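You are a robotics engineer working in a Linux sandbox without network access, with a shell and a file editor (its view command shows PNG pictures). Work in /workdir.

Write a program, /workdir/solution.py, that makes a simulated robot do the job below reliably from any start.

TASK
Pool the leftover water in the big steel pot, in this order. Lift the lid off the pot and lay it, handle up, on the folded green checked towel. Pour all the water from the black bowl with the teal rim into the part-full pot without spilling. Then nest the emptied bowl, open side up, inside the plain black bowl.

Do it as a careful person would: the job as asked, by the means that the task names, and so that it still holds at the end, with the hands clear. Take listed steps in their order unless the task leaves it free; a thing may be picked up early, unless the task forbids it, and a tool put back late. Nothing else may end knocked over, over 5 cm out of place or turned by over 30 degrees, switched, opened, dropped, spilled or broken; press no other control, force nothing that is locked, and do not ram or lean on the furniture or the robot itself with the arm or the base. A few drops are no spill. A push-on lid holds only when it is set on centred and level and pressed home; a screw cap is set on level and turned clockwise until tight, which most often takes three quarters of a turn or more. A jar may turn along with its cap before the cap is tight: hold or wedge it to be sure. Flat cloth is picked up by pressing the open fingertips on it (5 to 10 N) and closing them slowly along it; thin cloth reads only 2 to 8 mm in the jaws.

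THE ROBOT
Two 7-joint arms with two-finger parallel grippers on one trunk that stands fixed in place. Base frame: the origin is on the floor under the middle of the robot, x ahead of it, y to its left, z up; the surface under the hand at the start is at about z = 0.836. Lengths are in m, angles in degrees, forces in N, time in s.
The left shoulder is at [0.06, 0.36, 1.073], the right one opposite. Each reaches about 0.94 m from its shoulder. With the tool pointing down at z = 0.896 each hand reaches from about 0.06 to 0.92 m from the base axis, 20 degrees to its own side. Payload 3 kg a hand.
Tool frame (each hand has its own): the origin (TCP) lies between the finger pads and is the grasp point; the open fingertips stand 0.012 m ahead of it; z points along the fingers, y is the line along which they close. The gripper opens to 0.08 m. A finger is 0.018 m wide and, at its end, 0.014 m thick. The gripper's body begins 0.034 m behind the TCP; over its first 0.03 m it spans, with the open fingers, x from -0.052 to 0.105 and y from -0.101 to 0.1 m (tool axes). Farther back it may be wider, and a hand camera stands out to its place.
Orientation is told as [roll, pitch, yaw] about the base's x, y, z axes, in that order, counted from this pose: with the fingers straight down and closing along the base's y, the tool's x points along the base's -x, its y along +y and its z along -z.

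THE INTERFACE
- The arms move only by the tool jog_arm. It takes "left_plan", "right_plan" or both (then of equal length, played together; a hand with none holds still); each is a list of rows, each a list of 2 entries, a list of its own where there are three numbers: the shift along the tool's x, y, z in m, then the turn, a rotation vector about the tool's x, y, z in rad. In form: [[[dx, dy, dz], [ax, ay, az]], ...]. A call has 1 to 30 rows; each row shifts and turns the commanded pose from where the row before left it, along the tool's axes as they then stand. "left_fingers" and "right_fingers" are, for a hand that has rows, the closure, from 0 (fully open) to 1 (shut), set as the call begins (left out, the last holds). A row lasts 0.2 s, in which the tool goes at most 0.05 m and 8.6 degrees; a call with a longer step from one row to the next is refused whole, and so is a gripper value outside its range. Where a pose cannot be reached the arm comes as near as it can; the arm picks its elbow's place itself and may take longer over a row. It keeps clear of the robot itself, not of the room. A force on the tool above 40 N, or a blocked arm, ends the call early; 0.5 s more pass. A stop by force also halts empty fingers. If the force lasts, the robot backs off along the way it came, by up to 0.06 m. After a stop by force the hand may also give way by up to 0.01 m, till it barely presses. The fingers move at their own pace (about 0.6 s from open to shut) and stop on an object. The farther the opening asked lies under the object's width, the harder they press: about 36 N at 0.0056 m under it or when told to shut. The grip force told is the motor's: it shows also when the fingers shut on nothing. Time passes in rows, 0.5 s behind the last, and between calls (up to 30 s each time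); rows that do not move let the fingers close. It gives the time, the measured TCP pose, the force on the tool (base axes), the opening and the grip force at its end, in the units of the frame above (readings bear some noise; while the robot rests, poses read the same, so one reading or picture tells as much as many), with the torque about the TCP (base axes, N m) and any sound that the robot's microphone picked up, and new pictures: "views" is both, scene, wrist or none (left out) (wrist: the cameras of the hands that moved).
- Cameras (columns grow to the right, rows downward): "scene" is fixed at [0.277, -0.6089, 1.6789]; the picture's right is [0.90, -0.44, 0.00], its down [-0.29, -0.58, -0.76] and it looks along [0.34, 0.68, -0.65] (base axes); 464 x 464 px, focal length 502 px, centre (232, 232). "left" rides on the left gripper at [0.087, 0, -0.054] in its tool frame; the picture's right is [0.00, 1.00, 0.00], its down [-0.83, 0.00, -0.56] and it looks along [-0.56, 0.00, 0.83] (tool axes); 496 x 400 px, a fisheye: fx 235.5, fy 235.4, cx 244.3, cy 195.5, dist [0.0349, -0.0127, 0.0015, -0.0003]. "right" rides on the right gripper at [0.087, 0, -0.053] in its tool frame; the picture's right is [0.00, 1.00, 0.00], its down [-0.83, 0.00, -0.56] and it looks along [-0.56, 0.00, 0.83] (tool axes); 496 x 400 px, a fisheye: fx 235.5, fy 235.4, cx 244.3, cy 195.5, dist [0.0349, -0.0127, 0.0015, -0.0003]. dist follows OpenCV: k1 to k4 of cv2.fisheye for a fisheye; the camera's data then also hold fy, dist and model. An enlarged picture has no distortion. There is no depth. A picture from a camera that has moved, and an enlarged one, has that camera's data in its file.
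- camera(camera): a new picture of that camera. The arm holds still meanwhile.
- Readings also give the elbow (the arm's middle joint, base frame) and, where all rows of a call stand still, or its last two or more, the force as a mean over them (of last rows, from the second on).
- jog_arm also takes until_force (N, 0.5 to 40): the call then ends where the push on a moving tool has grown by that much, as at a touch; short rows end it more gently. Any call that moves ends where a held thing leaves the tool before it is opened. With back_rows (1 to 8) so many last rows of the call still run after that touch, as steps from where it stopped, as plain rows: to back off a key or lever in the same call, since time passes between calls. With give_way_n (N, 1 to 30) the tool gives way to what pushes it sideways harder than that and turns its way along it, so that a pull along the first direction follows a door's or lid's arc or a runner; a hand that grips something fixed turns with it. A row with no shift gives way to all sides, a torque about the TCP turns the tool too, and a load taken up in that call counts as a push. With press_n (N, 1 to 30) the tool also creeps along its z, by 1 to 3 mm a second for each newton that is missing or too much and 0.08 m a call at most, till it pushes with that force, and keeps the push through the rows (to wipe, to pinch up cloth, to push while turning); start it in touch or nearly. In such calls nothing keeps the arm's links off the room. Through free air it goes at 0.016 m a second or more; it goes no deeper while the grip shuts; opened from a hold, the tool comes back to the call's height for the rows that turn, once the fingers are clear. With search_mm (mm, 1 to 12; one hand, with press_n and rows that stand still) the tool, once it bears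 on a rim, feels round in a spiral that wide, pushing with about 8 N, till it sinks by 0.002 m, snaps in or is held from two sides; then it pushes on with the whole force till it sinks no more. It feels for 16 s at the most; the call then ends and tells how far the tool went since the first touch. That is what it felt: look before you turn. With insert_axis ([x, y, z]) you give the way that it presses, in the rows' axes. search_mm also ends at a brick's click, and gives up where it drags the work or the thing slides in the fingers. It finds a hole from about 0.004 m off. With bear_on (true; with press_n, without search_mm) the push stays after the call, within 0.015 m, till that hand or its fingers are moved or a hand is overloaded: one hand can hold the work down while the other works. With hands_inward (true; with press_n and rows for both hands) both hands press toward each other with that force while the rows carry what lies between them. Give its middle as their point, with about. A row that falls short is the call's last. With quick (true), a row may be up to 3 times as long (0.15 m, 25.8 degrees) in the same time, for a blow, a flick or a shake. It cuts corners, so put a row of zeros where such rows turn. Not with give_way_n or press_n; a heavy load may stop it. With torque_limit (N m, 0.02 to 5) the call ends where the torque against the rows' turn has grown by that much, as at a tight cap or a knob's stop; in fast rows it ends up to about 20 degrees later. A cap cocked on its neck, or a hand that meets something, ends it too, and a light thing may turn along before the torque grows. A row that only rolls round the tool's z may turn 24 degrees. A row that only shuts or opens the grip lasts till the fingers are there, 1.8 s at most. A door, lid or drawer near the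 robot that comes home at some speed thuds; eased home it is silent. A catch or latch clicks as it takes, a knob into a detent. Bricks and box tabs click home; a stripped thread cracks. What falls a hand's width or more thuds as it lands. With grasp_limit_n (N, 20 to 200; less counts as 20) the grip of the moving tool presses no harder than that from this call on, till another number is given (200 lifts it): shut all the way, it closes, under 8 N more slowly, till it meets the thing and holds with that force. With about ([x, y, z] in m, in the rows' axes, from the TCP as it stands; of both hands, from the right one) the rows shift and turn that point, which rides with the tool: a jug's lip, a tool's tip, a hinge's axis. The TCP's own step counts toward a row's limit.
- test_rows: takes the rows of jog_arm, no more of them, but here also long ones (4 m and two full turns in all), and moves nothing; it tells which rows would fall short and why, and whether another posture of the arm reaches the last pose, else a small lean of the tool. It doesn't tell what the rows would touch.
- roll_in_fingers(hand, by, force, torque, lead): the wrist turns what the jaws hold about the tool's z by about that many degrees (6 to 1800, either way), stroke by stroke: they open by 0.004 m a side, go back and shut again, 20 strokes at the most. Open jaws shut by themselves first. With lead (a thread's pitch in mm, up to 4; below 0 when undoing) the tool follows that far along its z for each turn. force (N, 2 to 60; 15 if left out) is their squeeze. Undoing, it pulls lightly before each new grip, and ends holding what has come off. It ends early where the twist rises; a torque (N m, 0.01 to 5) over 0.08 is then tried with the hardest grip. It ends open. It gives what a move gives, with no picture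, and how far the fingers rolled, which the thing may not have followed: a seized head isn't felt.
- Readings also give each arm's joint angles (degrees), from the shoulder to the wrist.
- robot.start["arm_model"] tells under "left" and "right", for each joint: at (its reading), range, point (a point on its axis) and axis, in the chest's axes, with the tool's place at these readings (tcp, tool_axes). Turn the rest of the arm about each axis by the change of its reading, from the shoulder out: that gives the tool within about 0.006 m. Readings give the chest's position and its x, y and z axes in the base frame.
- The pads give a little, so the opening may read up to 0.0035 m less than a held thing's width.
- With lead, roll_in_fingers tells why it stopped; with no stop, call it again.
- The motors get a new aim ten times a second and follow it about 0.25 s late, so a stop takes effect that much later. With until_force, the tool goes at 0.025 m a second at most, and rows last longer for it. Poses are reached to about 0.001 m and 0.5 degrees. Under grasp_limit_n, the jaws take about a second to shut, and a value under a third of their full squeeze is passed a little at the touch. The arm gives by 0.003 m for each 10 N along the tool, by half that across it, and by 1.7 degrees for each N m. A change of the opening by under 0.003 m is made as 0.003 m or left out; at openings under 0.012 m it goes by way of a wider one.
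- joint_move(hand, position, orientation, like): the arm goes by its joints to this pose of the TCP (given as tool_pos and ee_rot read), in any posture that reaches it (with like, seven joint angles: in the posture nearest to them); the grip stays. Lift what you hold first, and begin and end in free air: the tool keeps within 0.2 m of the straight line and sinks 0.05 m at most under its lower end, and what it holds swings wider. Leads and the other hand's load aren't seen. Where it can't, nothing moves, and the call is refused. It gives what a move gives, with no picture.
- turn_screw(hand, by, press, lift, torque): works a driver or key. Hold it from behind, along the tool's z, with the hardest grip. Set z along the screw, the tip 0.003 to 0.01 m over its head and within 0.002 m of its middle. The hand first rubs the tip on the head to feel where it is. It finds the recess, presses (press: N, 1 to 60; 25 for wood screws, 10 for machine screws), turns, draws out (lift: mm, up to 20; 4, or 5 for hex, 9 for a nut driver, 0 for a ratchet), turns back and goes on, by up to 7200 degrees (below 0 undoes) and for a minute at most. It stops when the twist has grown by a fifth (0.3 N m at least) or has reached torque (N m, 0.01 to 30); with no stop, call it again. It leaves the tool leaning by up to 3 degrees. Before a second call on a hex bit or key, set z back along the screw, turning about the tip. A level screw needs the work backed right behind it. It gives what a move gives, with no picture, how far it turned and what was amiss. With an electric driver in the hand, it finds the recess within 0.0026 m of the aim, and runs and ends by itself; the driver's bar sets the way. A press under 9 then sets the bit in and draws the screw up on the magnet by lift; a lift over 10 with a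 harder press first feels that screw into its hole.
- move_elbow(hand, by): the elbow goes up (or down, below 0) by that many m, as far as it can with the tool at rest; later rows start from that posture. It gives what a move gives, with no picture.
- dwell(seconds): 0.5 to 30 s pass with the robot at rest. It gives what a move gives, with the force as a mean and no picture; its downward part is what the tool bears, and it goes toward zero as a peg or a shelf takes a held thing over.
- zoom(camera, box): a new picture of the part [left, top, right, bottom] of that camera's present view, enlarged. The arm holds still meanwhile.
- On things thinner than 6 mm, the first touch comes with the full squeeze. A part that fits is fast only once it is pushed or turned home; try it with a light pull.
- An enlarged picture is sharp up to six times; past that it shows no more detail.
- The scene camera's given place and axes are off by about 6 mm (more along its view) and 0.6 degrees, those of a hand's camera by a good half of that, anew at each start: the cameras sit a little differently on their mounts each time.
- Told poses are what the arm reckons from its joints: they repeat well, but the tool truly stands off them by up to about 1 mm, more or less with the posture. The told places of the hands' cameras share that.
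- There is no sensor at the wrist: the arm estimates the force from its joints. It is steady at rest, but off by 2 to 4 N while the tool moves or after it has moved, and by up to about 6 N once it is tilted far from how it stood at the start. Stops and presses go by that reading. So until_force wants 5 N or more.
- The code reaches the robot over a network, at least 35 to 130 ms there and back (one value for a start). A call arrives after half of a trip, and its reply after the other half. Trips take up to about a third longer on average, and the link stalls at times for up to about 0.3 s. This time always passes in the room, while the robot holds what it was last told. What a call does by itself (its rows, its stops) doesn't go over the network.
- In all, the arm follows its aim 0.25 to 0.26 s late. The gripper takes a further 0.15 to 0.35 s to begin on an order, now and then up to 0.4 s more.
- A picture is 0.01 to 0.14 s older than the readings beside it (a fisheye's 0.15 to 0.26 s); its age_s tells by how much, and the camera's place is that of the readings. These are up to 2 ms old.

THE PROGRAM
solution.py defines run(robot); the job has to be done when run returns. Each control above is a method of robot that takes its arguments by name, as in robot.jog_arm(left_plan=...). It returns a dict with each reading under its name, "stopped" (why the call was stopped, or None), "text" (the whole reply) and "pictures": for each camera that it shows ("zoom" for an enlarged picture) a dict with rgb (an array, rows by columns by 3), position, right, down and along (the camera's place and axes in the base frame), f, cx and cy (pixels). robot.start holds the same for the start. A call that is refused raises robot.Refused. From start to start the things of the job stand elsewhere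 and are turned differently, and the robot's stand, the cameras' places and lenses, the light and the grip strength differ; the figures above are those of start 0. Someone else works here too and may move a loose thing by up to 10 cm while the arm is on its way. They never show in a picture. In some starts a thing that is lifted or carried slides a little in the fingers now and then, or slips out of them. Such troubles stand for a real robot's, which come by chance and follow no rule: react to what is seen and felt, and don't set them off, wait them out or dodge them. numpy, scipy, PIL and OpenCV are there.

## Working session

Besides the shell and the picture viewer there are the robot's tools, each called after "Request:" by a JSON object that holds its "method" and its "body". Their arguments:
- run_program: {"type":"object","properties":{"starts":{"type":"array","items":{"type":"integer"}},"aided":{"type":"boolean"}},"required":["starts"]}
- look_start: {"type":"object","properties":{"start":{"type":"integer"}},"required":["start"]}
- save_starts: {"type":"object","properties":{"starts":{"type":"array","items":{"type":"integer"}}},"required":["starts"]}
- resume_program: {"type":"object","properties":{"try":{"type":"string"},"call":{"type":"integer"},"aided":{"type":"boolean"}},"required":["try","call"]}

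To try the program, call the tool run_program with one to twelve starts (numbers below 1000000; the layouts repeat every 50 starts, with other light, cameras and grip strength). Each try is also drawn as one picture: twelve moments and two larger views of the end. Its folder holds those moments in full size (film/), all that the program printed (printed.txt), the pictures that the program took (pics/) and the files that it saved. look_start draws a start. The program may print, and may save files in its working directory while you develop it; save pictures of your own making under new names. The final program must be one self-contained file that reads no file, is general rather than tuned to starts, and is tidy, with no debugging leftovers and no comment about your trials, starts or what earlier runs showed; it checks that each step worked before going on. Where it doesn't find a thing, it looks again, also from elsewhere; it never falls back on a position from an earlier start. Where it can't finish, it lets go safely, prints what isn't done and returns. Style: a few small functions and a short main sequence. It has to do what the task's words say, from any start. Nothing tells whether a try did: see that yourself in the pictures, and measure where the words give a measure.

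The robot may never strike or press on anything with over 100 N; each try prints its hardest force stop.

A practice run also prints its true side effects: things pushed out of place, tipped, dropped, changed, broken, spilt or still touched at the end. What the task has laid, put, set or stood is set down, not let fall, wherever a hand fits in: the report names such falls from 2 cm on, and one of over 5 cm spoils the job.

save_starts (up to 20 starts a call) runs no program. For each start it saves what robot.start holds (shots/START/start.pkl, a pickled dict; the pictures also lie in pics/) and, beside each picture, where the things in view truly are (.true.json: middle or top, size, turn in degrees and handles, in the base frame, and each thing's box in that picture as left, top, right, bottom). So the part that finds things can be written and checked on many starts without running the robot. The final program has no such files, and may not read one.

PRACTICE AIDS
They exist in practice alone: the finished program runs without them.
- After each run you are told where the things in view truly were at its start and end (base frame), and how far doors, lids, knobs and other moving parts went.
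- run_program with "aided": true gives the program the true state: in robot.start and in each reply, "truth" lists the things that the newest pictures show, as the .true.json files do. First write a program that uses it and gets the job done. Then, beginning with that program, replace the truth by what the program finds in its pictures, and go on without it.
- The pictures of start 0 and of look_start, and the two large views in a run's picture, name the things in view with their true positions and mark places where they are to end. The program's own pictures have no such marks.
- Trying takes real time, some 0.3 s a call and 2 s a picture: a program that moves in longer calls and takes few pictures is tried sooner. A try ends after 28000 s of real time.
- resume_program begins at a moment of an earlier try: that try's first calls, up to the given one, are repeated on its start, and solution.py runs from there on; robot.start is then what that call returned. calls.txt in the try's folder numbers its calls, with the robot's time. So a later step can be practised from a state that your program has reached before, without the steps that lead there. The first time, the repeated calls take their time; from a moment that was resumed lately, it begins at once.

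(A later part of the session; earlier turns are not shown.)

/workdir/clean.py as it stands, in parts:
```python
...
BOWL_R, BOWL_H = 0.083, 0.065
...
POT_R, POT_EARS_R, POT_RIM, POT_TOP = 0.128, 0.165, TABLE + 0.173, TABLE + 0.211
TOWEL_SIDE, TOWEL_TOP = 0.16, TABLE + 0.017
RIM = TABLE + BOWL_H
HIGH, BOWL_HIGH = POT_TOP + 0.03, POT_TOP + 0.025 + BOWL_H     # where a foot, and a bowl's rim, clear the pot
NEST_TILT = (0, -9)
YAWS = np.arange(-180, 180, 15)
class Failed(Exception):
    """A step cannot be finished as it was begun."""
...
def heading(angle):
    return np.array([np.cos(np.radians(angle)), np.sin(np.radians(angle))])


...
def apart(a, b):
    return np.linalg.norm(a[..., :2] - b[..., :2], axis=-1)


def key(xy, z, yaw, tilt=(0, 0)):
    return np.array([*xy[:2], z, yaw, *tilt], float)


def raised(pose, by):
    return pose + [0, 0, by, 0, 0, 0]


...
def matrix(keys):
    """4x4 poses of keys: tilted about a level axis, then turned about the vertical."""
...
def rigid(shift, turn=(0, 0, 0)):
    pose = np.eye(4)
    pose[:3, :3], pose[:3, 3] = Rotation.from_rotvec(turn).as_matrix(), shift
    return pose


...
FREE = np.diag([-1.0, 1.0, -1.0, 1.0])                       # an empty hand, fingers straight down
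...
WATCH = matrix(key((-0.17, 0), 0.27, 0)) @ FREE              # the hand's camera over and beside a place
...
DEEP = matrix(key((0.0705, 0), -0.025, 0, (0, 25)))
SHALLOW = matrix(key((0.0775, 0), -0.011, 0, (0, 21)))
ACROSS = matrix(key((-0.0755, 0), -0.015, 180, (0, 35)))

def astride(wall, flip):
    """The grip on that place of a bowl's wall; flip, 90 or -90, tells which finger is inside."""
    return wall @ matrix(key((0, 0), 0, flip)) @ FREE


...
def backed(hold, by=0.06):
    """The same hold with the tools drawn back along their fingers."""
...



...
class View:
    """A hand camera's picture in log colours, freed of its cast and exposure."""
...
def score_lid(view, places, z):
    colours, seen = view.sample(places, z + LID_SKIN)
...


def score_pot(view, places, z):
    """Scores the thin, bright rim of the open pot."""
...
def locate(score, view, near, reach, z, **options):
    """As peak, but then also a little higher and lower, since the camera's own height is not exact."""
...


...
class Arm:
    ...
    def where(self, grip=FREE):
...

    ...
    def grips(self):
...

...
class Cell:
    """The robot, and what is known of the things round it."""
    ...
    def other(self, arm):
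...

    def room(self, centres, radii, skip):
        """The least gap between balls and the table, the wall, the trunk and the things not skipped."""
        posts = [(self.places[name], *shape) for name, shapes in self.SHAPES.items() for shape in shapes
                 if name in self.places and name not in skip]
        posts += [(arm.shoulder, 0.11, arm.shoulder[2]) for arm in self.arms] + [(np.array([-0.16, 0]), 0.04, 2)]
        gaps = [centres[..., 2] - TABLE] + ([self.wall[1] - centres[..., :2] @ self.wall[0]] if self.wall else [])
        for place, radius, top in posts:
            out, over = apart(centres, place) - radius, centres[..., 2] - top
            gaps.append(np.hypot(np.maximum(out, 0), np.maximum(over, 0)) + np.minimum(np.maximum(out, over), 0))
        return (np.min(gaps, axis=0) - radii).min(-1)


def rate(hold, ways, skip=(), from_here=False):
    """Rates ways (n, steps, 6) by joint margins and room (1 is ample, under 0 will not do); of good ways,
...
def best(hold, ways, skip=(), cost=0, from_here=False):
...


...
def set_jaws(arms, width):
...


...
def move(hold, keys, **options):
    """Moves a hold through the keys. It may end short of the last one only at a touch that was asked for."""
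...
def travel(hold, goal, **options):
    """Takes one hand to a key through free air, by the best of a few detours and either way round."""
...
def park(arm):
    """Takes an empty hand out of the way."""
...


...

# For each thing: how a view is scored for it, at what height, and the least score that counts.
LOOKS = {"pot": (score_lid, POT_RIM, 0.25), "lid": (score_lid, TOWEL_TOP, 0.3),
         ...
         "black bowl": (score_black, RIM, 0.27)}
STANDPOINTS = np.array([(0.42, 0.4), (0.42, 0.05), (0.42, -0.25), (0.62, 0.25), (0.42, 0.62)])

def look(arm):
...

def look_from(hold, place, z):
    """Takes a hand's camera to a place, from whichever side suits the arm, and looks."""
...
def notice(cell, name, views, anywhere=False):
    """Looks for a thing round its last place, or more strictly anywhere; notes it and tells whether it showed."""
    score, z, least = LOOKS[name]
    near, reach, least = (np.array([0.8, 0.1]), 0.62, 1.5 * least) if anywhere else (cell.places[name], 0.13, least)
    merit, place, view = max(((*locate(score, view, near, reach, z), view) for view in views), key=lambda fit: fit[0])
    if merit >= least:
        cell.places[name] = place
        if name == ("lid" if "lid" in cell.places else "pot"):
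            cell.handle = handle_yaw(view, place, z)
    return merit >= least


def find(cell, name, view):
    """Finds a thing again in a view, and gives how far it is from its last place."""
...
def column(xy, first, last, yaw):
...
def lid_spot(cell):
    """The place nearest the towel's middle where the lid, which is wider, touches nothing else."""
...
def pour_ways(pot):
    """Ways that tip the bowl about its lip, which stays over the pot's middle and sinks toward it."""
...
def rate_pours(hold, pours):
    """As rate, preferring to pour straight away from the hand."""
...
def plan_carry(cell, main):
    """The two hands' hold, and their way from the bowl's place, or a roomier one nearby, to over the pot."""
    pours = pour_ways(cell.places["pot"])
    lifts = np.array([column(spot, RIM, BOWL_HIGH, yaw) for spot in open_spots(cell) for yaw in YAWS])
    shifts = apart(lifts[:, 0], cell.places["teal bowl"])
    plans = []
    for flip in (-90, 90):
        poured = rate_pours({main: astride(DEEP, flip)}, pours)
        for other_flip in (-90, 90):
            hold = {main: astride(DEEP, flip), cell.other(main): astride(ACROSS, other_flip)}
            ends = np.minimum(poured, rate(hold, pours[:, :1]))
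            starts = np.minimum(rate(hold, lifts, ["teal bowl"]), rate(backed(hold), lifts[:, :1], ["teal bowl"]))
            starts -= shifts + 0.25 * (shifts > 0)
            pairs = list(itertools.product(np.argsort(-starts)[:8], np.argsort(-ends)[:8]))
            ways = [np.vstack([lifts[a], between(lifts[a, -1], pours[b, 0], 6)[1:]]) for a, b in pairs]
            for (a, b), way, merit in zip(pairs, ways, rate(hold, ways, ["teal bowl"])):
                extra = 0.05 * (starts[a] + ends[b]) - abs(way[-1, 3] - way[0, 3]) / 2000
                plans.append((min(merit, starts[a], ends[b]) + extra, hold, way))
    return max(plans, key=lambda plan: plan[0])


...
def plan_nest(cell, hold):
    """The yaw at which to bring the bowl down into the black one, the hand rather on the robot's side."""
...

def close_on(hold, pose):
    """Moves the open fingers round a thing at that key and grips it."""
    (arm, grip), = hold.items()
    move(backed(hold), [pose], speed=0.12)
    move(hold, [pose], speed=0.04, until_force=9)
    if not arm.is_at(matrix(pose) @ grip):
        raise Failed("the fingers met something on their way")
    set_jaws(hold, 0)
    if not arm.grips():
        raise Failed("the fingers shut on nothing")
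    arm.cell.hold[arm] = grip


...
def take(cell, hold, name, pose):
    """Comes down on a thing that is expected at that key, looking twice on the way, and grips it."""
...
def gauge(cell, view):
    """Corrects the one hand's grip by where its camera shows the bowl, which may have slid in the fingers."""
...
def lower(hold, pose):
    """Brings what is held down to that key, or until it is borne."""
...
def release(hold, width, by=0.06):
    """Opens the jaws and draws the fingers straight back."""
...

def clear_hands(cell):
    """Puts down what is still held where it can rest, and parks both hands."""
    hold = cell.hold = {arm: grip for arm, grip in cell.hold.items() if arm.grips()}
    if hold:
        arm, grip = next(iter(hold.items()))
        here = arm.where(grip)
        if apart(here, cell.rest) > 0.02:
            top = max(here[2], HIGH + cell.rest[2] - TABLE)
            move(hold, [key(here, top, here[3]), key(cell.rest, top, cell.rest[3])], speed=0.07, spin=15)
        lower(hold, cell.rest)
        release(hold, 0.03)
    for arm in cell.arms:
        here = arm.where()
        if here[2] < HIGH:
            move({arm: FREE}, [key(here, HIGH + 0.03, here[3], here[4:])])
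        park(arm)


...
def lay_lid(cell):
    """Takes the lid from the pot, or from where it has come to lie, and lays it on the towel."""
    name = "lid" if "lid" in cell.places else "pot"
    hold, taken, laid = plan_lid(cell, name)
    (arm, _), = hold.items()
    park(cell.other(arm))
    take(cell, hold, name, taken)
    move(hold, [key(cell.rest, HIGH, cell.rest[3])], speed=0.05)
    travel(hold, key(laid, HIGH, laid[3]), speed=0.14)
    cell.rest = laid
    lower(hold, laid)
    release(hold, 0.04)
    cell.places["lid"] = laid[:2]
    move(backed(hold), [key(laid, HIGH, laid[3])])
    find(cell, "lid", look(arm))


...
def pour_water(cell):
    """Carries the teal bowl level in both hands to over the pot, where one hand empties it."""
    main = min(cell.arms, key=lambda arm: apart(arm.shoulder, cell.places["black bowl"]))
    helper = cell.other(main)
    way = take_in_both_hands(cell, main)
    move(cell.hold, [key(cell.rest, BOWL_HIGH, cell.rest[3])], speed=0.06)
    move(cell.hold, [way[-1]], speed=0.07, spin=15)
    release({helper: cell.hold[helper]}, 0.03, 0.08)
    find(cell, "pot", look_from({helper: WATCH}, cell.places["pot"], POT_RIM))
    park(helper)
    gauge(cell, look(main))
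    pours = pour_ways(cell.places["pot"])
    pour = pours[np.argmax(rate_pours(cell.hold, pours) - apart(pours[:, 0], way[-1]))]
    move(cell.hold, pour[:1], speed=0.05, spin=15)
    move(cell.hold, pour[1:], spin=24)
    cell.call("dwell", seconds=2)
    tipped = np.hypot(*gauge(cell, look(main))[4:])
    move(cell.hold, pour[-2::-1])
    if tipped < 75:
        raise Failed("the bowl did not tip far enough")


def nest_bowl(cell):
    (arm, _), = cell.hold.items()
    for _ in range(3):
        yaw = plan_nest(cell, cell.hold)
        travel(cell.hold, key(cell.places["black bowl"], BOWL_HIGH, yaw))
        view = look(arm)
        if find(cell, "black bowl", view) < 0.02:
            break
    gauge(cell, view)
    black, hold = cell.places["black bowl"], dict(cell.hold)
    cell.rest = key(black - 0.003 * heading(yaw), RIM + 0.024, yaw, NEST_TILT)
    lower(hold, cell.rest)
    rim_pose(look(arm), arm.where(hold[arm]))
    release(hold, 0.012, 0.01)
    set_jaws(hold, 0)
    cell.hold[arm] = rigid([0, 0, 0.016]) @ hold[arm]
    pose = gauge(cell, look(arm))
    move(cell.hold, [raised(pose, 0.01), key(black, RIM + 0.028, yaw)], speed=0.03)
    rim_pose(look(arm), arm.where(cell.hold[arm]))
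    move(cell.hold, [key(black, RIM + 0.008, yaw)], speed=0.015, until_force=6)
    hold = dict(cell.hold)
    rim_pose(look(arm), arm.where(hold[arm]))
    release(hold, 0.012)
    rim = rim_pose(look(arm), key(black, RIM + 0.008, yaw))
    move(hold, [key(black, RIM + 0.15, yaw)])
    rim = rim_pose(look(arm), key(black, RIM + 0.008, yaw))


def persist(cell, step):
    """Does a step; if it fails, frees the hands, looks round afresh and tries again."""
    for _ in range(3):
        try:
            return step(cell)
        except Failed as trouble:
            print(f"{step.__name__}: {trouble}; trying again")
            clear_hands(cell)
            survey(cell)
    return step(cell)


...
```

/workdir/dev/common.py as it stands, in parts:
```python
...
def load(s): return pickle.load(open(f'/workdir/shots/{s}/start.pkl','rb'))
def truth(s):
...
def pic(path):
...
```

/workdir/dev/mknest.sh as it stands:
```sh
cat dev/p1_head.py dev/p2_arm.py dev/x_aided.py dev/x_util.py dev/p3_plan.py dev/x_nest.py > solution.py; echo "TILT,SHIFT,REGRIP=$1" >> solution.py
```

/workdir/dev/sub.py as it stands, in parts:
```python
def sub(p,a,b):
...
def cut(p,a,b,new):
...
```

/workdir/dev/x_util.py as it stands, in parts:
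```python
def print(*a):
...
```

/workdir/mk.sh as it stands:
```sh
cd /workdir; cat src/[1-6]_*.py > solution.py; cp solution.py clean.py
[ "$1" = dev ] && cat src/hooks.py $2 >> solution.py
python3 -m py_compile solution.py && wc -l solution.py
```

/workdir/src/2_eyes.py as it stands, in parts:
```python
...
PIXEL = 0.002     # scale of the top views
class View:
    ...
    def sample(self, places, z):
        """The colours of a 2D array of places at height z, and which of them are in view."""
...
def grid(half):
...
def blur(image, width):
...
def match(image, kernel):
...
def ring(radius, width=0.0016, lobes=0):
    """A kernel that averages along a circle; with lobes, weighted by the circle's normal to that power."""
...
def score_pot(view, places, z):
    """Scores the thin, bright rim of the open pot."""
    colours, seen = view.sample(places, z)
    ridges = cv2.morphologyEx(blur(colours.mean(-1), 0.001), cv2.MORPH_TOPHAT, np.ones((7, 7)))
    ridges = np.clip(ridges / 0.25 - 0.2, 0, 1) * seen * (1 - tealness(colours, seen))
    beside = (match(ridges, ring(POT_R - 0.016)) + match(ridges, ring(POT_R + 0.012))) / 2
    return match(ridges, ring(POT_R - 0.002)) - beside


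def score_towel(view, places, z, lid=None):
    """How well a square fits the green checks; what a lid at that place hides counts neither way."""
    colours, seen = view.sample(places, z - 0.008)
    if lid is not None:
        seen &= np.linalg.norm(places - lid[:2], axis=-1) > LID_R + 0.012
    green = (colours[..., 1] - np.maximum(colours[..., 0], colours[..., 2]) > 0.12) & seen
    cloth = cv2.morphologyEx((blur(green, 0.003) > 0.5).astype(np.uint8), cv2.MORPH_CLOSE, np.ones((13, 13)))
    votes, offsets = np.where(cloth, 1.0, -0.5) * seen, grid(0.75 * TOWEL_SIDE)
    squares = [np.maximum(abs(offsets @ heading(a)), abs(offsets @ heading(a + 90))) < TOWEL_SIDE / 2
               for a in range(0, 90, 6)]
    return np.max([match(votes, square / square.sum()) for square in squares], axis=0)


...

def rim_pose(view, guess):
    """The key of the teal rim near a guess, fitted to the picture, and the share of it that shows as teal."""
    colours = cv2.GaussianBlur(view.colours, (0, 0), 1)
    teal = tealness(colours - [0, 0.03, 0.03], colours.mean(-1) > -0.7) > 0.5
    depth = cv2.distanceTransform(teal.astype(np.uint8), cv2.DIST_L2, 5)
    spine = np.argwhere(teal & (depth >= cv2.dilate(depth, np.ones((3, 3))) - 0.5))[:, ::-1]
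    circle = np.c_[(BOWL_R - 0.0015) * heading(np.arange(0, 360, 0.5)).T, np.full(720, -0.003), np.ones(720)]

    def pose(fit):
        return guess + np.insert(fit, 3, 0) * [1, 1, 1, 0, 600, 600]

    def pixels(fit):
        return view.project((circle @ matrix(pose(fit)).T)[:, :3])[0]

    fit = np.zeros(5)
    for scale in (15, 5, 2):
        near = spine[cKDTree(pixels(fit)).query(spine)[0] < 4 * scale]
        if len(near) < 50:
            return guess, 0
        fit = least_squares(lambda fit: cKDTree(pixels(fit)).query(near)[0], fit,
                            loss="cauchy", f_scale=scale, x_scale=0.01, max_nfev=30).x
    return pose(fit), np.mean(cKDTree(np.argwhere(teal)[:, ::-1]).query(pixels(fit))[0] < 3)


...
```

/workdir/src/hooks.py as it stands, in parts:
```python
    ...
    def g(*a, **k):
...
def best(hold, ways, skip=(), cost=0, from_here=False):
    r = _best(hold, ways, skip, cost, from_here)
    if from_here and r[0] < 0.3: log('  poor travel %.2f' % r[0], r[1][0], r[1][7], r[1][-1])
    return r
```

View /workdir/dev/t.png

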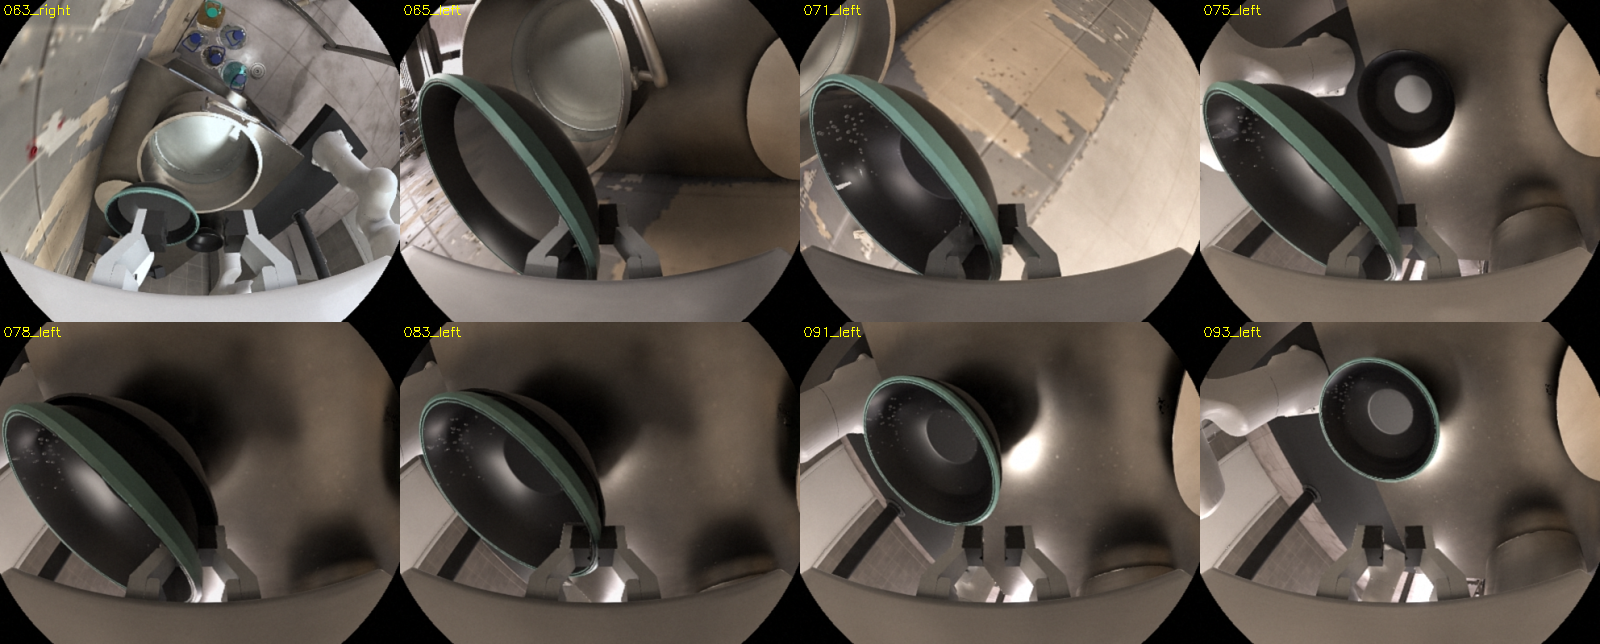

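```bash
cd /workdir && head -24 runs/024_start11/log.txt | cut -c1-220; sed -n 1,200p runs/024_start11/calls.txt | cut -c1-160 | sed -n 50,66p
```

```text
  see 7 black bowl True [0.74 0.62 0.43 0.22] [0.728 0.242] err  
  see 7 teal bowl True [0.76 0.72 0.84 0.78] [ 0.498 -0.021] err [-1. -6.] 
  see 7 lid False [0.22 0.17 0.19 0.26] [ 0.646 -0.378] err [  49. -109.] handle 0/-175.0
  see 7 pot True [0.65 0.81 0.15 0.38] [ 0.59  -0.272] err [-7. -3.] handle 9/-175.0
  see 7 towel True [0.91 0.82 0.93 0.19] [0.874 0.014] err [-4. -2.] 
survey 7 wall -45 0.244 67s
plan_lid ['left'] [  0. -30.] [ 0.59  -0.272  1.009  8.523  0.     0.   ] [  0.874   0.014   0.853 -30.      0.      0.   ] 0.9s
  poor travel 0.11 [ 0.411  0.03   1.176  0.511  0.025 46.922] [ 0.495 -0.111  1.13   4.25   0.013 25.025] [ 0.59  -0.272  1.077  8.523  0.     0.   ]
  see 11 pot True [0.45] [ 0.594 -0.271] err [-3. -2.] handle 7/-175.0
  see 13 pot True [0.31] [ 0.594 -0.271] err [-3. -2.] handle -2/-175.0
close_on 16 l p[ 0.594 -0.271  1.035] F[-1.5, 1.3, 1.0] w0.0067 q[50, 47, 7, 60, -34, 58, 66]
  poor travel -0.13 [ 0.59  -0.239  1.077 -4.116  0.041  0.   ] [  0.565  -0.007   1.077 -16.195   0.022   0.   ] [  0.874   0.014   1.077 -30.      0.      0.   ]
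   ! 19 jog_arm  ['left hand out of reach, approached as far as the arm can: row 15 (row 15: the arm is stretched; short by 0.003 m and 0.0 degrees)']
lower 21 l p[0.87  0.014 0.878] F[-0.3, -0.8, -1.3] w0.0067 q[18, 68, 8, 50, -5, 32, -7]
release 23 l p[0.844 0.029 0.93 ] F[0.6, -1.1, -1.4] w0.0398 q[16, 53, 9, 69, -5, 28, -6]
  see 25 lid True [0.54] [0.873 0.012] err [ 0. -0.] handle -32/150.0
DONE lay_lid 25 clock 67.4 47s lid [0.873, 0.012, 0.87] t0 towel [0.878, 0.016, 0.844] t0 teal [0.499, -0.015, 0.869] t0 black [0.725, 0.244, 0.869] t0
plan_carry 0.17 [1, -1] [ 0.498 -0.021  0.901  0.     0.     0.   ] [ 0.666 -0.23   1.137 90.    -0.    -0.   ] 3.6s
  see 29 teal bowl True [0.79] [ 0.5   -0.011] err [1. 4.] 
  see 31 teal bowl True [0.71] [ 0.5   -0.012] err [1. 3.] 
close_on 34 l p[ 0.57  -0.011  0.876] F[-1.0, -1.9, 1.2] w0.0056 q[13, 43, 24, 87, -3, 74, -54]
close_on 39 r p[ 0.424 -0.011  0.885] F[-3.0, -0.1, -1.1] w0.0084 q[-9, 15, 54, 141, -89, 34, 30]
   ! 44 jog_arm stopped in row 13 (right hand): the arm was blocked; the commanded pose is now the measured one []
FAILED in release stopped in row 13 (right hand): the arm was blocked; the commanded pose is now the measured one
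50 143.4 s jog_arm
51 145.5 s jog_arm
52 151.0 s jog_arm
53 155.7 s jog_arm
54 160.4 s jog_arm
55 160.5 s camera
56 160.6 s camera
57 161.8 s jog_arm
58 164.1 s jog_arm
59 164.2 s camera
60 167.8 s jog_arm
61 167.9 s camera
62 183.9 s jog_arm
63 186.3 s jog_arm
64 187.6 s jog_arm
65 187.7 s camera
66 191.0 s jog_arm
```

```bash
cd /workdir && cat > dev/t_pot2.py <<'EOF'
import sys,glob,time,os; sys.path.insert(0,'/workdir/dev')
from common import *
exec(open('/workdir/clean.py').read())
np.set_printoptions(precision=3,suppress=True,linewidth=200)
def both(v,p,z): return np.maximum(score_pot(v,p,z),score_lid(v,p,z))
for d in sorted(glob.glob('runs/024_start*')):
    s=int(d.split('start')[1]); c=truth(s)['pot'][:2]; out=[]
    for f in sorted(glob.glob(d+'/pics/*_[lr]*.png'))[2:12]:
        j=json.load(open(f[:-4]+'.json')); n=int(os.path.basename(f)[:3])
        if apart(np.array(j['position']),c)>0.45 or j['position'][2]<1.08: continue
        v=View(pic(f)); o=os.path.basename(f)[:5]
        for F in (score_lid,score_pot):
            sc,xy=locate(F,v,c,0.13,POT_RIM); o+=' %.2f e%.0f'%(sc,1000*apart(xy,c))
        out.append(o)
    print(d[5:],' | '.join(out))
EOF
time python3 dev/t_pot2.py
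```

```text
024_start1 002_r 0.79 e7 0.11 e58 | 008_l 0.49 e11 0.13 e24 | 014_l 0.62 e5 0.09 e62 | 016_l 0.41 e5 0.09 e177 | 031_l 0.15 e3 0.26 e3 | 037_l 0.09 e170 0.07 e99 | 061_r 0.30 e9 0.39 e5
024_start11 001_l 0.65 e15 0.13 e29 | 002_r 0.81 e8 0.09 e51 | 008_l 0.38 e13 0.07 e91 | 013_l 0.45 e4 0.08 e132 | 016_l 0.31 e4 0.09 e81 | 032_l 0.10 e131 0.09 e52 | 037_l 0.19 e12 0.19 e14
024_start2 002_r 0.76 e7 0.12 e57 | 008_l 0.42 e9 0.13 e26 | 014_l 0.63 e1 0.13 e52 | 016_l 0.40 e1 0.10 e95 | 031_l 0.12 e11 0.24 e18 | 036_l 0.07 e113 0.15 e145 | 060_r 0.44 e8 0.32 e20
024_start24 002_r 0.80 e7 0.13 e51 | 008_l 0.49 e13 0.14 e27 | 014_l 0.62 e7 0.12 e51 | 016_l 0.42 e5 0.10 e62 | 032_l 0.08 e123 0.07 e70 | 037_l 0.14 e42 0.16 e11 | 063_r 0.34 e11 0.43 e7
024_start25 001_l 0.60 e13 0.11 e54 | 002_r 0.77 e7 0.13 e43 | 008_l 0.35 e10 0.11 e55 | 013_r 0.62 e7 0.09 e154 | 016_r 0.41 e5 0.07 e119 | 031_r 0.00 e82 0.00 e255 | 062_r 0.51 e12 0.67 e9
024_start33 002_r 0.78 e5 0.13 e43 | 008_l 0.35 e9 0.12 e28 | 014_l 0.63 e3 0.11 e39 | 016_l 0.39 e4 0.10 e98 | 038_l 0.07 e74 0.14 e6 | 063_r 0.46 e8 0.72 e6
024_start36 002_r 0.79 e7 0.13 e47 | 008_l 0.50 e9 0.17 e36 | 014_l 0.63 e2 0.12 e45 | 016_l 0.38 e2 0.10 e84 | 037_l 0.14 e16 0.17 e6 | 062_r 0.55 e8 0.68 e7
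024_start5 001_l 0.55 e11 0.12 e92 | 002_r 0.82 e11 0.09 e46 | 008_l 0.43 e6 0.12 e26 | 013_r 0.56 e7 0.08 e56 | 016_r 0.42 e7 0.14 e186 | 031_r 0.02 e99 0.01 e127 | 062_r 0.19 e12 0.56 e12
real	0m29.945s
user	0m29.526s
sys	0m0.404s
```

```bash
cd /workdir/dev && cat > e1.py <<'EOF'
from sub import *
sub('hooks.py',"r[1][0], r[1][7], r[1][-1])","r[1][0], r[1][len(r[1]) // 2], r[1][-1])")
sub('1_head.py',"SHALLOW = matrix(key((0.0775, 0), -0.011, 0, (0, 21)))\n","")
sub('2_eyes.py','''    """Scores the thin, bright rim of the open pot."""''','''    """Scores the pot by the outline of its lid or by its thin, bright rim."""''')
sub('2_eyes.py',"    return match(ridges, ring(POT_R - 0.002)) - beside\n","    return np.maximum(score_lid(view, places, z), match(ridges, ring(POT_R - 0.002)) - beside)\n")
cut('2_eyes.py','def score_towel','def rim_pose','''def score_towel(view, places, z):
    """Scores the share of a square that shows green checks; the dark table counts against it, a lid does not."""
    colours, seen = view.sample(places, z - 0.008)
    green = (colours[..., 1] - np.maximum(colours[..., 0], colours[..., 2]) > 0.12) & seen
    cloth = cv2.morphologyEx((blur(green, 0.003) > 0.5).astype(np.uint8), cv2.MORPH_CLOSE, np.ones((13, 13)))
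    votes, offsets = np.where(cloth, 1, -0.5 * (colours.mean(-1) < 0)) * seen, grid(0.75 * TOWEL_SIDE)
    squares = [np.maximum(abs(offsets @ heading(a)), abs(offsets @ heading(a + 90))) < TOWEL_SIDE / 2
               for a in range(0, 90, 6)]
    return np.max([match(votes, square / square.sum()) for square in squares], axis=0)


def peak(score, view, near, reach, z):
    """The best score within reach of a place, and where it is to a fraction of a pixel."""
    offsets = grid(reach + 0.15)
    scores = np.where(np.abs(offsets).max(-1) <= reach, score(view, near[:2] + offsets, z), -1)
    top = np.unravel_index(np.argmax(scores), scores.shape)
    close = np.linalg.norm(offsets - offsets[top], axis=-1) < 2.5 * PIXEL
    weights = np.maximum(scores[close] - 0.85 * scores[top], 1e-9)
    return scores[top], near[:2] + weights @ offsets[close] / weights.sum()


def locate(score, view, near, reach, z):
    """As peak, but then also a little higher and lower, since the camera's own height is not exact."""
    _, near = peak(score, view, near, reach, z)
    fits = [(*peak(score, view, near, 0.05, z + rise), rise) for rise in np.arange(-0.012, 0.013, 0.003)]
    return max(fits, key=lambda fit: fit[0] * (1 - 10 * abs(fit[2])))[:2]


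''')
cut('4_find.py','# For each thing','STANDPOINTS','''# For each thing: how a view is scored for it, at what height, and the least scores that count near its last
# place and anywhere.
LOOKS = {"pot": (score_pot, POT_RIM, 0.23, 0.4), "lid": (score_lid, TOWEL_TOP, 0.25, 0.45),
         "towel": (score_towel, TOWEL_TOP, 0.07, 0.5), "teal bowl": (score_teal, RIM, 0.2, 0.3),
         "black bowl": (score_black, RIM, 0.27, 0.4)}
''')
cut('4_find.py','''    """Looks for a thing round its last place''','''    merit, place, view''','''    """Looks for a thing round its last place, or anywhere; notes it and tells whether it showed."""
    score, z, least, sure = LOOKS[name]
    near, reach, least = (np.array([0.8, 0.1]), 0.62, sure) if anywhere else (cell.places[name], 0.13, least)
''')
sub('5_plan.py',"""            ends = np.minimum(poured, rate(hold, pours[:, :1]))
""","""            ends = np.min([poured, rate(hold, pours[:, :1]), rate(backed(helping, 0.08), pours[:, :1])], axis=0)
""")
sub('5_plan.py',"""            hold = {main: astride(DEEP, flip), cell.other(main): astride(ACROSS, other_flip)}
""","""            helping = {cell.other(main): astride(ACROSS, other_flip)}
            hold = {main: astride(DEEP, flip), **helping}
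""")
sub('6_steps.py','''    find(cell, "lid", look(arm))
''','''    view = look(arm)
    find(cell, "lid", view)
    notice(cell, "towel", [view])
    if apart(cell.places["lid"], lid_spot(cell)) > 0.03:
        raise Failed("the lid does not lie amid the towel")
''')
sub('6_steps.py','''    find(cell, "pot", look_from({helper: WATCH}, cell.places["pot"], POT_RIM))
''','''    if not notice(cell, "pot", [look(helper)]):
        find(cell, "pot", look_from({helper: WATCH}, cell.places["pot"], POT_RIM))
''')
sub('6_steps.py','''    main = min(cell.arms, key=lambda arm: apart(arm.shoulder, cell.places["black bowl"]))
''','''    main = cell.arm_for("black bowl")
''')
sub('3_arm.py','''    def room(self''','''    def arm_for(self, name):
        return min(self.arms, key=lambda arm: apart(arm.shoulder, self.places[name]))

    def room(self''')
cut('6_steps.py','def nest_bowl','def persist','''def take_emptied(cell, arm):
    """Takes the teal bowl up from the table in one hand."""
    lifts = [column(cell.places["teal bowl"], RIM, BOWL_HIGH, yaw) for yaw in YAWS]
    holds = [{arm: astride(DEEP, flip)} for flip in (-90, 90)]
    _, lift, hold = max(((*best(hold, lifts, ["teal bowl"]), hold) for hold in holds), key=lambda plan: plan[0])
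    take(cell, hold, "teal bowl", lift[0])
    move(hold, [key(cell.rest, BOWL_HIGH, cell.rest[3])], speed=0.06)


def set_in(cell, arm):
    """Sets the held bowl into the black one on a slant, the outer finger being in the way, then takes it
    by its very rim and seats it level."""
    for _ in range(3):
        yaw = plan_nest(cell, cell.hold)
        travel(cell.hold, key(cell.places["black bowl"], BOWL_HIGH, yaw))
        view = look(arm)
        if find(cell, "black bowl", view) < 0.02:
            break
    gauge(cell, view)
    black, hold = cell.places["black bowl"], dict(cell.hold)
    cell.rest = key(black - 0.003 * heading(yaw), RIM + 0.024, yaw, NEST_TILT)
    lower(hold, cell.rest)
    release(hold, 0.012, 0.01)
    shut(arm, rigid([0, 0, 0.016]) @ hold[arm])
    slanted = gauge(cell, look(arm))
    move(cell.hold, [raised(slanted, 0.01), key(black, RIM + 0.028, yaw)], speed=0.03)
    move(cell.hold, [key(black, RIM + 0.008, yaw)], speed=0.015, until_force=6)
    release(cell.hold, 0.012)
    rise(arm)


def nest_bowl(cell):
    """Nests the teal bowl in the black one, and sees from above that it sits there level."""
    arm = cell.arm_for("black bowl")
    if not cell.hold and apart(cell.places["teal bowl"], cell.places["black bowl"]) > BOWL_R:
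        take_emptied(cell, arm)
    if cell.hold:
        set_in(cell, arm)
    nested = key(cell.places["black bowl"], RIM + 0.01, 0)
    pose, shown = rim_pose(look_from({arm: WATCH}, nested, RIM), nested)
    if shown < 0.6 or apart(pose, nested) > 0.025 or np.hypot(*pose[4:]) > 12:
        raise Failed("the bowl does not sit level in the black one")


''')
sub('6_steps.py','''    set_jaws(hold, 0)
    if not arm.grips():
        raise Failed("the fingers shut on nothing")
    arm.cell.hold[arm] = grip
''','''    shut(arm, grip)
''')
sub('6_steps.py','''def close_on(''','''def shut(arm, grip):
    set_jaws([arm], 0)
    if not arm.grips():
        raise Failed("the fingers shut on nothing")
    arm.cell.hold[arm] = grip


def close_on(''')
sub('6_steps.py','''        here = arm.where()
        if here[2] < HIGH:
            move({arm: FREE}, [key(here, HIGH + 0.03, here[3], here[4:])])
        park(arm)
''','''        rise(arm)
        park(arm)
''')
sub('6_steps.py','''def clear_hands(''','''def rise(arm):
    """Takes an empty hand straight up until it is higher than the pot."""
    here = arm.where()
    if here[2] < HIGH:
        move({arm: FREE}, [key(here, HIGH + 0.03, here[3], here[4:])])


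def clear_hands(''')
sub('6_steps.py','''    move(backed(hold), [key(laid, HIGH, laid[3])])
''','''    rise(arm)
''')
EOF
python3 e1.py && cd .. && bash mk.sh dev && cat > dev/t_plan5.py <<'EOF'
import sys,time; sys.path.insert(0,'/workdir/dev')
from common import *
exec(open('/workdir/clean.py').read())
np.set_printoptions(precision=2,suppress=True,linewidth=200)
class R: pass
def mk(s):
    r=R(); r.start=load(s); T=truth(s); c=Cell(r)
    c.places={'pot':T['pot'][:2],'teal bowl':T['teal'][:2],'black bowl':T['black'][:2],'towel':T['towel'][:2]}
    n=heading(T['pot_yaw']+82); c.wall=(n,n@T['pot'][:2]+0.247); c.handle=T['lid_yaw']
    return c,T
if __name__=='__main__':
  for s in map(int,sys.argv[1:]) if sys.argv[1:] else range(0,40):
    c,T=mk(s); t=c.places; t0=time.time()
    t['lid']=lid_spot(c); m=c.arm_for('black bowl'); h=c.other(m)
    p=plan_carry(c,m); hold=p[1]; w=p[2]
    parts=[rate(hold,[w[:4]],['teal bowl'])[0],rate(backed(hold),[w[:1]],['teal bowl'])[0],rate(hold,[w[3:]],['teal bowl'])[0],rate(hold,[w[-1:]])[0],rate(backed({h:hold[h]},.08),[w[-1:]])[0]]
    print(f'{s:2d}',m.side[0],'%.2f %d %d y%d>%d %s at %s'%(p[0],*[round(g[1,0]) for g in hold.values()],w[0,3],w[-1,3],np.array(parts),w[0,:2]-t['teal bowl']),flush=True)
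EOF
python3 dev/t_plan5.py
```

```text
978 solution.py
 0 l 0.36 1 -1 y45>60 [0.31 0.49 0.92 0.93 0.92] at [0. 0.]
 1 l 0.96 1 -1 y15>60 [0.9  0.89 0.91 0.9  0.92] at [0. 0.]
 2 l 0.97 1 -1 y15>75 [0.94 0.96 0.95 0.94 0.9 ] at [0. 0.]
 3 l 0.60 1 -1 y15>60 [0.92 0.92 0.93 0.92 0.92] at [0.   0.12]
 4 l 0.96 1 -1 y15>75 [0.94 0.94 0.95 0.94 0.9 ] at [0. 0.]
 5 l 0.55 -1 1 y-165>-210 [0.89 0.87 0.98 0.99 0.95] at [0.   0.12]
 6 l 0.67 1 -1 y15>60 [0.92 0.91 0.93 0.87 0.92] at [0.   0.04]
 7 l 0.62 1 -1 y15>60 [0.94 0.94 0.94 0.92 0.92] at [0.04 0.12]
 8 l 0.87 1 -1 y30>60 [0.8  0.89 0.93 0.88 0.91] at [0. 0.]
 9 l 0.90 1 -1 y0>60 [0.85 0.89 0.95 0.92 0.92] at [0. 0.]
10 l 0.98 1 -1 y30>60 [0.92 0.91 0.93 0.92 0.92] at [0. 0.]
11 l -0.49 1 1 y0>105 [ -0.04   0.89 -10.36   1.    -0.13] at [0.08 0.08]
12 l 0.94 1 -1 y15>75 [0.9  0.88 0.93 0.92 0.89] at [0. 0.]
13 l 0.63 1 -1 y0>75 [0.93 0.92 0.94 0.92 0.88] at [0.   0.08]
14 l 0.96 1 -1 y15>60 [0.92 0.92 0.92 0.89 0.91] at [0. 0.]
15 l 0.96 1 -1 y15>75 [0.95 0.95 0.95 0.94 0.9 ] at [0. 0.]
16 l 0.72 1 -1 y15>60 [0.95 0.97 0.95 0.91 0.91] at [ 0.   -0.04]
17 l 0.55 1 -1 y15>75 [0.92 0.92 0.94 0.94 0.91] at [0.04 0.16]
18 l 0.68 1 -1 y30>60 [0.79 0.62 0.9  0.93 0.93] at [0. 0.]
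19 l 0.77 1 -1 y30>60 [0.71 0.89 0.91 0.89 0.92] at [0. 0.]
20 l 0.96 1 -1 y30>60 [0.91 0.9  0.93 0.89 0.92] at [0. 0.]
21 l 0.95 1 -1 y15>60 [0.9  0.89 0.92 0.89 0.91] at [0. 0.]
22 l 0.86 1 -1 y-15>75 [0.84 0.97 0.94 0.9  0.87] at [0. 0.]
23 l 0.96 1 -1 y30>60 [0.89 0.89 0.91 0.89 0.91] at [0. 0.]
24 l 0.54 1 -1 y0>60 [0.92 0.91 0.92 0.9  0.92] at [0.   0.16]
25 l 0.62 -1 1 y-165>-255 [0.93 0.94 0.98 0.97 1.01] at [0.   0.08]
26 l 0.95 1 -1 y15>60 [0.9  0.89 0.92 0.89 0.92] at [0. 0.]
27 l 0.77 1 1 y90>90 [0.68 0.72 0.99 1.01 1.01] at [0. 0.]
28 l 0.62 1 -1 y0>75 [0.95 0.98 0.95 0.95 0.91] at [0.   0.12]
29 l 0.64 1 -1 y15>60 [0.92 0.92 0.94 0.92 0.92] at [0.   0.08]
30 l 0.60 1 -1 y30>75 [0.84 0.89 0.94 0.94 0.9 ] at [0.   0.04]
31 l 0.50 1 -1 y15>60 [0.74 0.8  0.91 0.89 0.91] at [ 0.   -0.04]
32 l 0.66 1 -1 y15>60 [0.95 0.94 0.94 0.89 0.91] at [ 0.   -0.08]
33 l 0.48 1 -1 y0>75 [0.94 0.94 0.94 0.92 0.88] at [0.04 0.24]
34 l 0.98 1 -1 y15>60 [0.93 0.93 0.94 0.92 0.91] at [0. 0.]
35 l 0.58 1 -1 y0>75 [0.96 0.98 0.95 0.94 0.91] at [0.   0.16]
36 l 0.56 1 -1 y15>60 [0.93 0.92 0.93 0.92 0.92] at [0.   0.16]
37 l 0.97 1 -1 y15>75 [0.93 0.93 0.95 0.94 0.91] at [0. 0.]
38 l 0.66 1 -1 y0>60 [0.91 0.9  0.92 0.89 0.92] at [0.   0.04]
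39 l 0.65 1 -1 y15>60 [0.93 0.94 0.94 0.92 0.91] at [-0.04 -0.08]
```

```bash
cd /workdir && cat > dev/t_p11.py <<'EOF'
import sys; sys.path.insert(0,'/workdir/dev')
from t_plan5 import *
for s in map(int,sys.argv[1:]):
    c,T=mk(s); t=c.places; t['lid']=lid_spot(c)
    pours=pour_ways(t['pot'])
    for m in c.arms:
        h=c.other(m)
        p=plan_carry(c,m); hold=p[1]; w=p[2]
        parts=[rate(hold,[w[:4]],['teal bowl'])[0],rate(backed(hold),[w[:1]],['teal bowl'])[0],rate(hold,[w[3:]],['teal bowl'])[0],rate(hold,[w[-1:]])[0],rate(backed({h:hold[h]},.08),[w[-1:]])[0]]
        print(f'{s:2d}',m.side[0],'%.2f %d %d y%d>%d %s at %s'%(p[0],*[round(g[1,0]) for g in hold.values()],w[0,3],w[-1,3],np.array(parts),w[0,:2]-t['teal bowl']),flush=True)
        for f in (-90,90):
            P=rate_pours({m:astride(DEEP,f)},pours).reshape(24,7)
            for g in (-90,90):
                hold={m:astride(DEEP,f),h:astride(ACROSS,g)}
                E=np.minimum(rate(hold,pours[:,:1]),rate(backed({h:hold[h]},.08),pours[:,:1])).reshape(24,7)
                print('  ',f,g,'pour',[(int(y),round(float(x),1)) for y,x in zip(YAWS,P.max(1)) if x>0.3],'end',[(int(y),round(float(x),1)) for y,x in zip(YAWS,E.max(1)) if x>0])
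EOF
python3 dev/t_p11.py 11 0
```

```text
11 l -0.49 1 1 y0>105 [ -0.04   0.89 -10.36   1.    -0.13] at [0.08 0.08]
   -90 -90 pour [(90, 0.9), (105, 0.9), (120, 0.9), (135, 0.8)] end [(45, 0.9), (60, 0.9), (75, 0.9), (90, 0.6), (105, 0.0)]
   -90 90 pour [(90, 0.9), (105, 0.9), (120, 0.9), (135, 0.8)] end [(45, 0.9), (60, 1.0), (75, 1.0), (90, 1.0), (105, 1.0), (120, 0.5), (135, 0.2)]
   90 -90 pour [(90, 0.8), (105, 0.8), (120, 0.8), (135, 0.9), (150, 0.9), (165, 0.9)] end [(45, 0.8), (60, 0.9), (75, 0.8), (90, 0.6), (105, 0.0)]
   90 90 pour [(90, 0.8), (105, 0.8), (120, 0.8), (135, 0.9), (150, 0.9), (165, 0.9)] end [(45, 0.8), (60, 0.9), (75, 1.0), (90, 1.0), (105, 1.0), (120, 0.5), (135, 0.2), (150, 0.5), (165, 0.1)]
11 r 0.38 1 -1 y-180>-105 [0.81 0.89 0.34 0.51 0.44] at [0. 0.]
   -90 -90 pour [(-180, 0.9), (-165, 0.9), (-150, 0.9), (-135, 0.9), (-120, 0.9), (-105, 0.9), (45, 0.5), (60, 1.0), (75, 1.0), (90, 1.0), (105, 1.0), (120, 1.0), (135, 1.0), (150, 0.9), (165, 0.9)] end [(-120, 0.9), (-105, 0.9), (-90, 0.6)]
   -90 90 pour [(-180, 0.9), (-165, 0.9), (-150, 0.9), (-135, 0.9), (-120, 0.9), (-105, 0.9), (45, 0.5), (60, 1.0), (75, 1.0), (90, 1.0), (105, 1.0), (120, 1.0), (135, 1.0), (150, 0.9), (165, 0.9)] end [(-120, 0.9), (-105, 0.9), (-90, 0.6), (-15, 0.2)]
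   90 -90 pour [(-180, 0.7), (-165, 0.9), (-150, 0.9), (-135, 1.0), (-120, 1.0), (-105, 1.0), (-90, 0.3), (-45, 0.4), (15, 0.9), (30, 0.9), (45, 0.9), (60, 0.9), (75, 0.8), (90, 0.8), (105, 0.8), (120, 0.3)] end [(-120, 0.9), (-105, 1.0), (-90, 1.0), (-75, 1.0), (-60, 0.9), (-45, 0.5)]
   90 90 pour [(-180, 0.7), (-165, 0.9), (-150, 0.9), (-135, 1.0), (-120, 1.0), (-105, 1.0), (-90, 0.3), (-45, 0.4), (15, 0.9), (30, 0.9), (45, 0.9), (60, 0.9), (75, 0.8), (90, 0.8), (105, 0.8), (120, 0.3)] end [(-120, 0.9), (-105, 0.9), (-90, 0.9), (-75, 0.9), (-60, 0.9), (-45, 0.5), (-30, 0.9), (-15, 0.9)]
 0 l 0.36 1 -1 y45>60 [0.31 0.49 0.92 0.93 0.92] at [0. 0.]
   -90 -90 pour [(-135, 0.9), (60, 0.9), (75, 1.0), (90, 1.0), (105, 0.9), (120, 0.9), (135, 0.9), (150, 0.6)] end [(15, 0.6), (30, 0.9), (45, 0.9), (60, 0.9), (75, 0.9), (90, 0.9), (105, 0.8), (120, 0.5), (135, 0.0)]
   -90 90 pour [(-135, 0.9), (60, 0.9), (75, 1.0), (90, 1.0), (105, 0.9), (120, 0.9), (135, 0.9), (150, 0.6)] end [(30, 0.9), (45, 0.9), (60, 1.0), (75, 1.0), (90, 1.0), (105, 1.0), (120, 1.0), (135, 1.0), (150, 0.6)]
   90 -90 pour [(-180, 0.9), (-165, 0.9), (-150, 0.9), (-135, 0.9), (60, 0.8), (75, 0.9), (90, 0.9), (105, 0.9), (120, 0.9), (135, 0.9), (150, 0.9), (165, 0.9)] end [(45, 0.1), (60, 0.8), (75, 0.9), (90, 0.9), (105, 0.8), (120, 0.5), (135, 0.0)]
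   90 90 pour [(-180, 0.9), (-165, 0.9), (-150, 0.9), (-135, 0.9), (60, 0.8), (75, 0.9), (90, 0.9), (105, 0.9), (120, 0.9), (135, 0.9), (150, 0.9), (165, 0.9)] end [(45, 0.1), (60, 0.9), (75, 0.9), (90, 1.0), (105, 1.0), (120, 1.0), (135, 1.0), (150, 0.9)]
 0 r 0.42 -1 -1 y-90>-90 [0.36 0.48 0.97 1.   1.  ] at [0. 0.]
   -90 -90 pour [(-180, 0.9), (-165, 0.9), (-150, 0.9), (-135, 0.9), (-120, 0.9), (-105, 0.9), (-90, 0.9), (-75, 0.7), (90, 0.5), (105, 1.0), (120, 1.0), (135, 1.0), (150, 1.0), (165, 0.9)] end [(-135, 0.9), (-120, 1.0), (-105, 1.0), (-90, 0.9), (-75, 0.9), (-60, 0.6), (-45, 0.0)]
   -90 90 pour [(-180, 0.9), (-165, 0.9), (-150, 0.9), (-135, 0.9), (-120, 0.9), (-105, 0.9), (-90, 0.9), (-75, 0.7), (90, 0.5), (105, 1.0), (120, 1.0), (135, 1.0), (150, 1.0), (165, 0.9)] end [(-135, 0.5), (-120, 0.8), (-105, 0.9), (-90, 0.9), (-75, 0.8), (-60, 0.6), (-45, 0.0), (-15, 0.0)]
   90 -90 pour [(-150, 0.9), (-135, 0.9), (-120, 0.9), (-105, 0.9), (-90, 1.0), (-75, 1.0), (-60, 1.0), (90, 0.4), (105, 0.7), (120, 0.8), (135, 0.5)] end [(-135, 1.0), (-120, 1.0), (-105, 1.0), (-90, 1.0), (-75, 1.0), (-60, 0.9), (-45, 0.9)]
   90 90 pour [(-150, 0.9), (-135, 0.9), (-120, 0.9), (-105, 0.9), (-90, 1.0), (-75, 1.0), (-60, 1.0), (90, 0.4), (105, 0.7), (120, 0.8), (135, 0.5)] end [(-135, 0.5), (-120, 0.8), (-105, 0.9), (-90, 0.9), (-75, 0.9), (-60, 0.9), (-45, 0.9), (-30, 0.9), (-15, 1.0)]
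```

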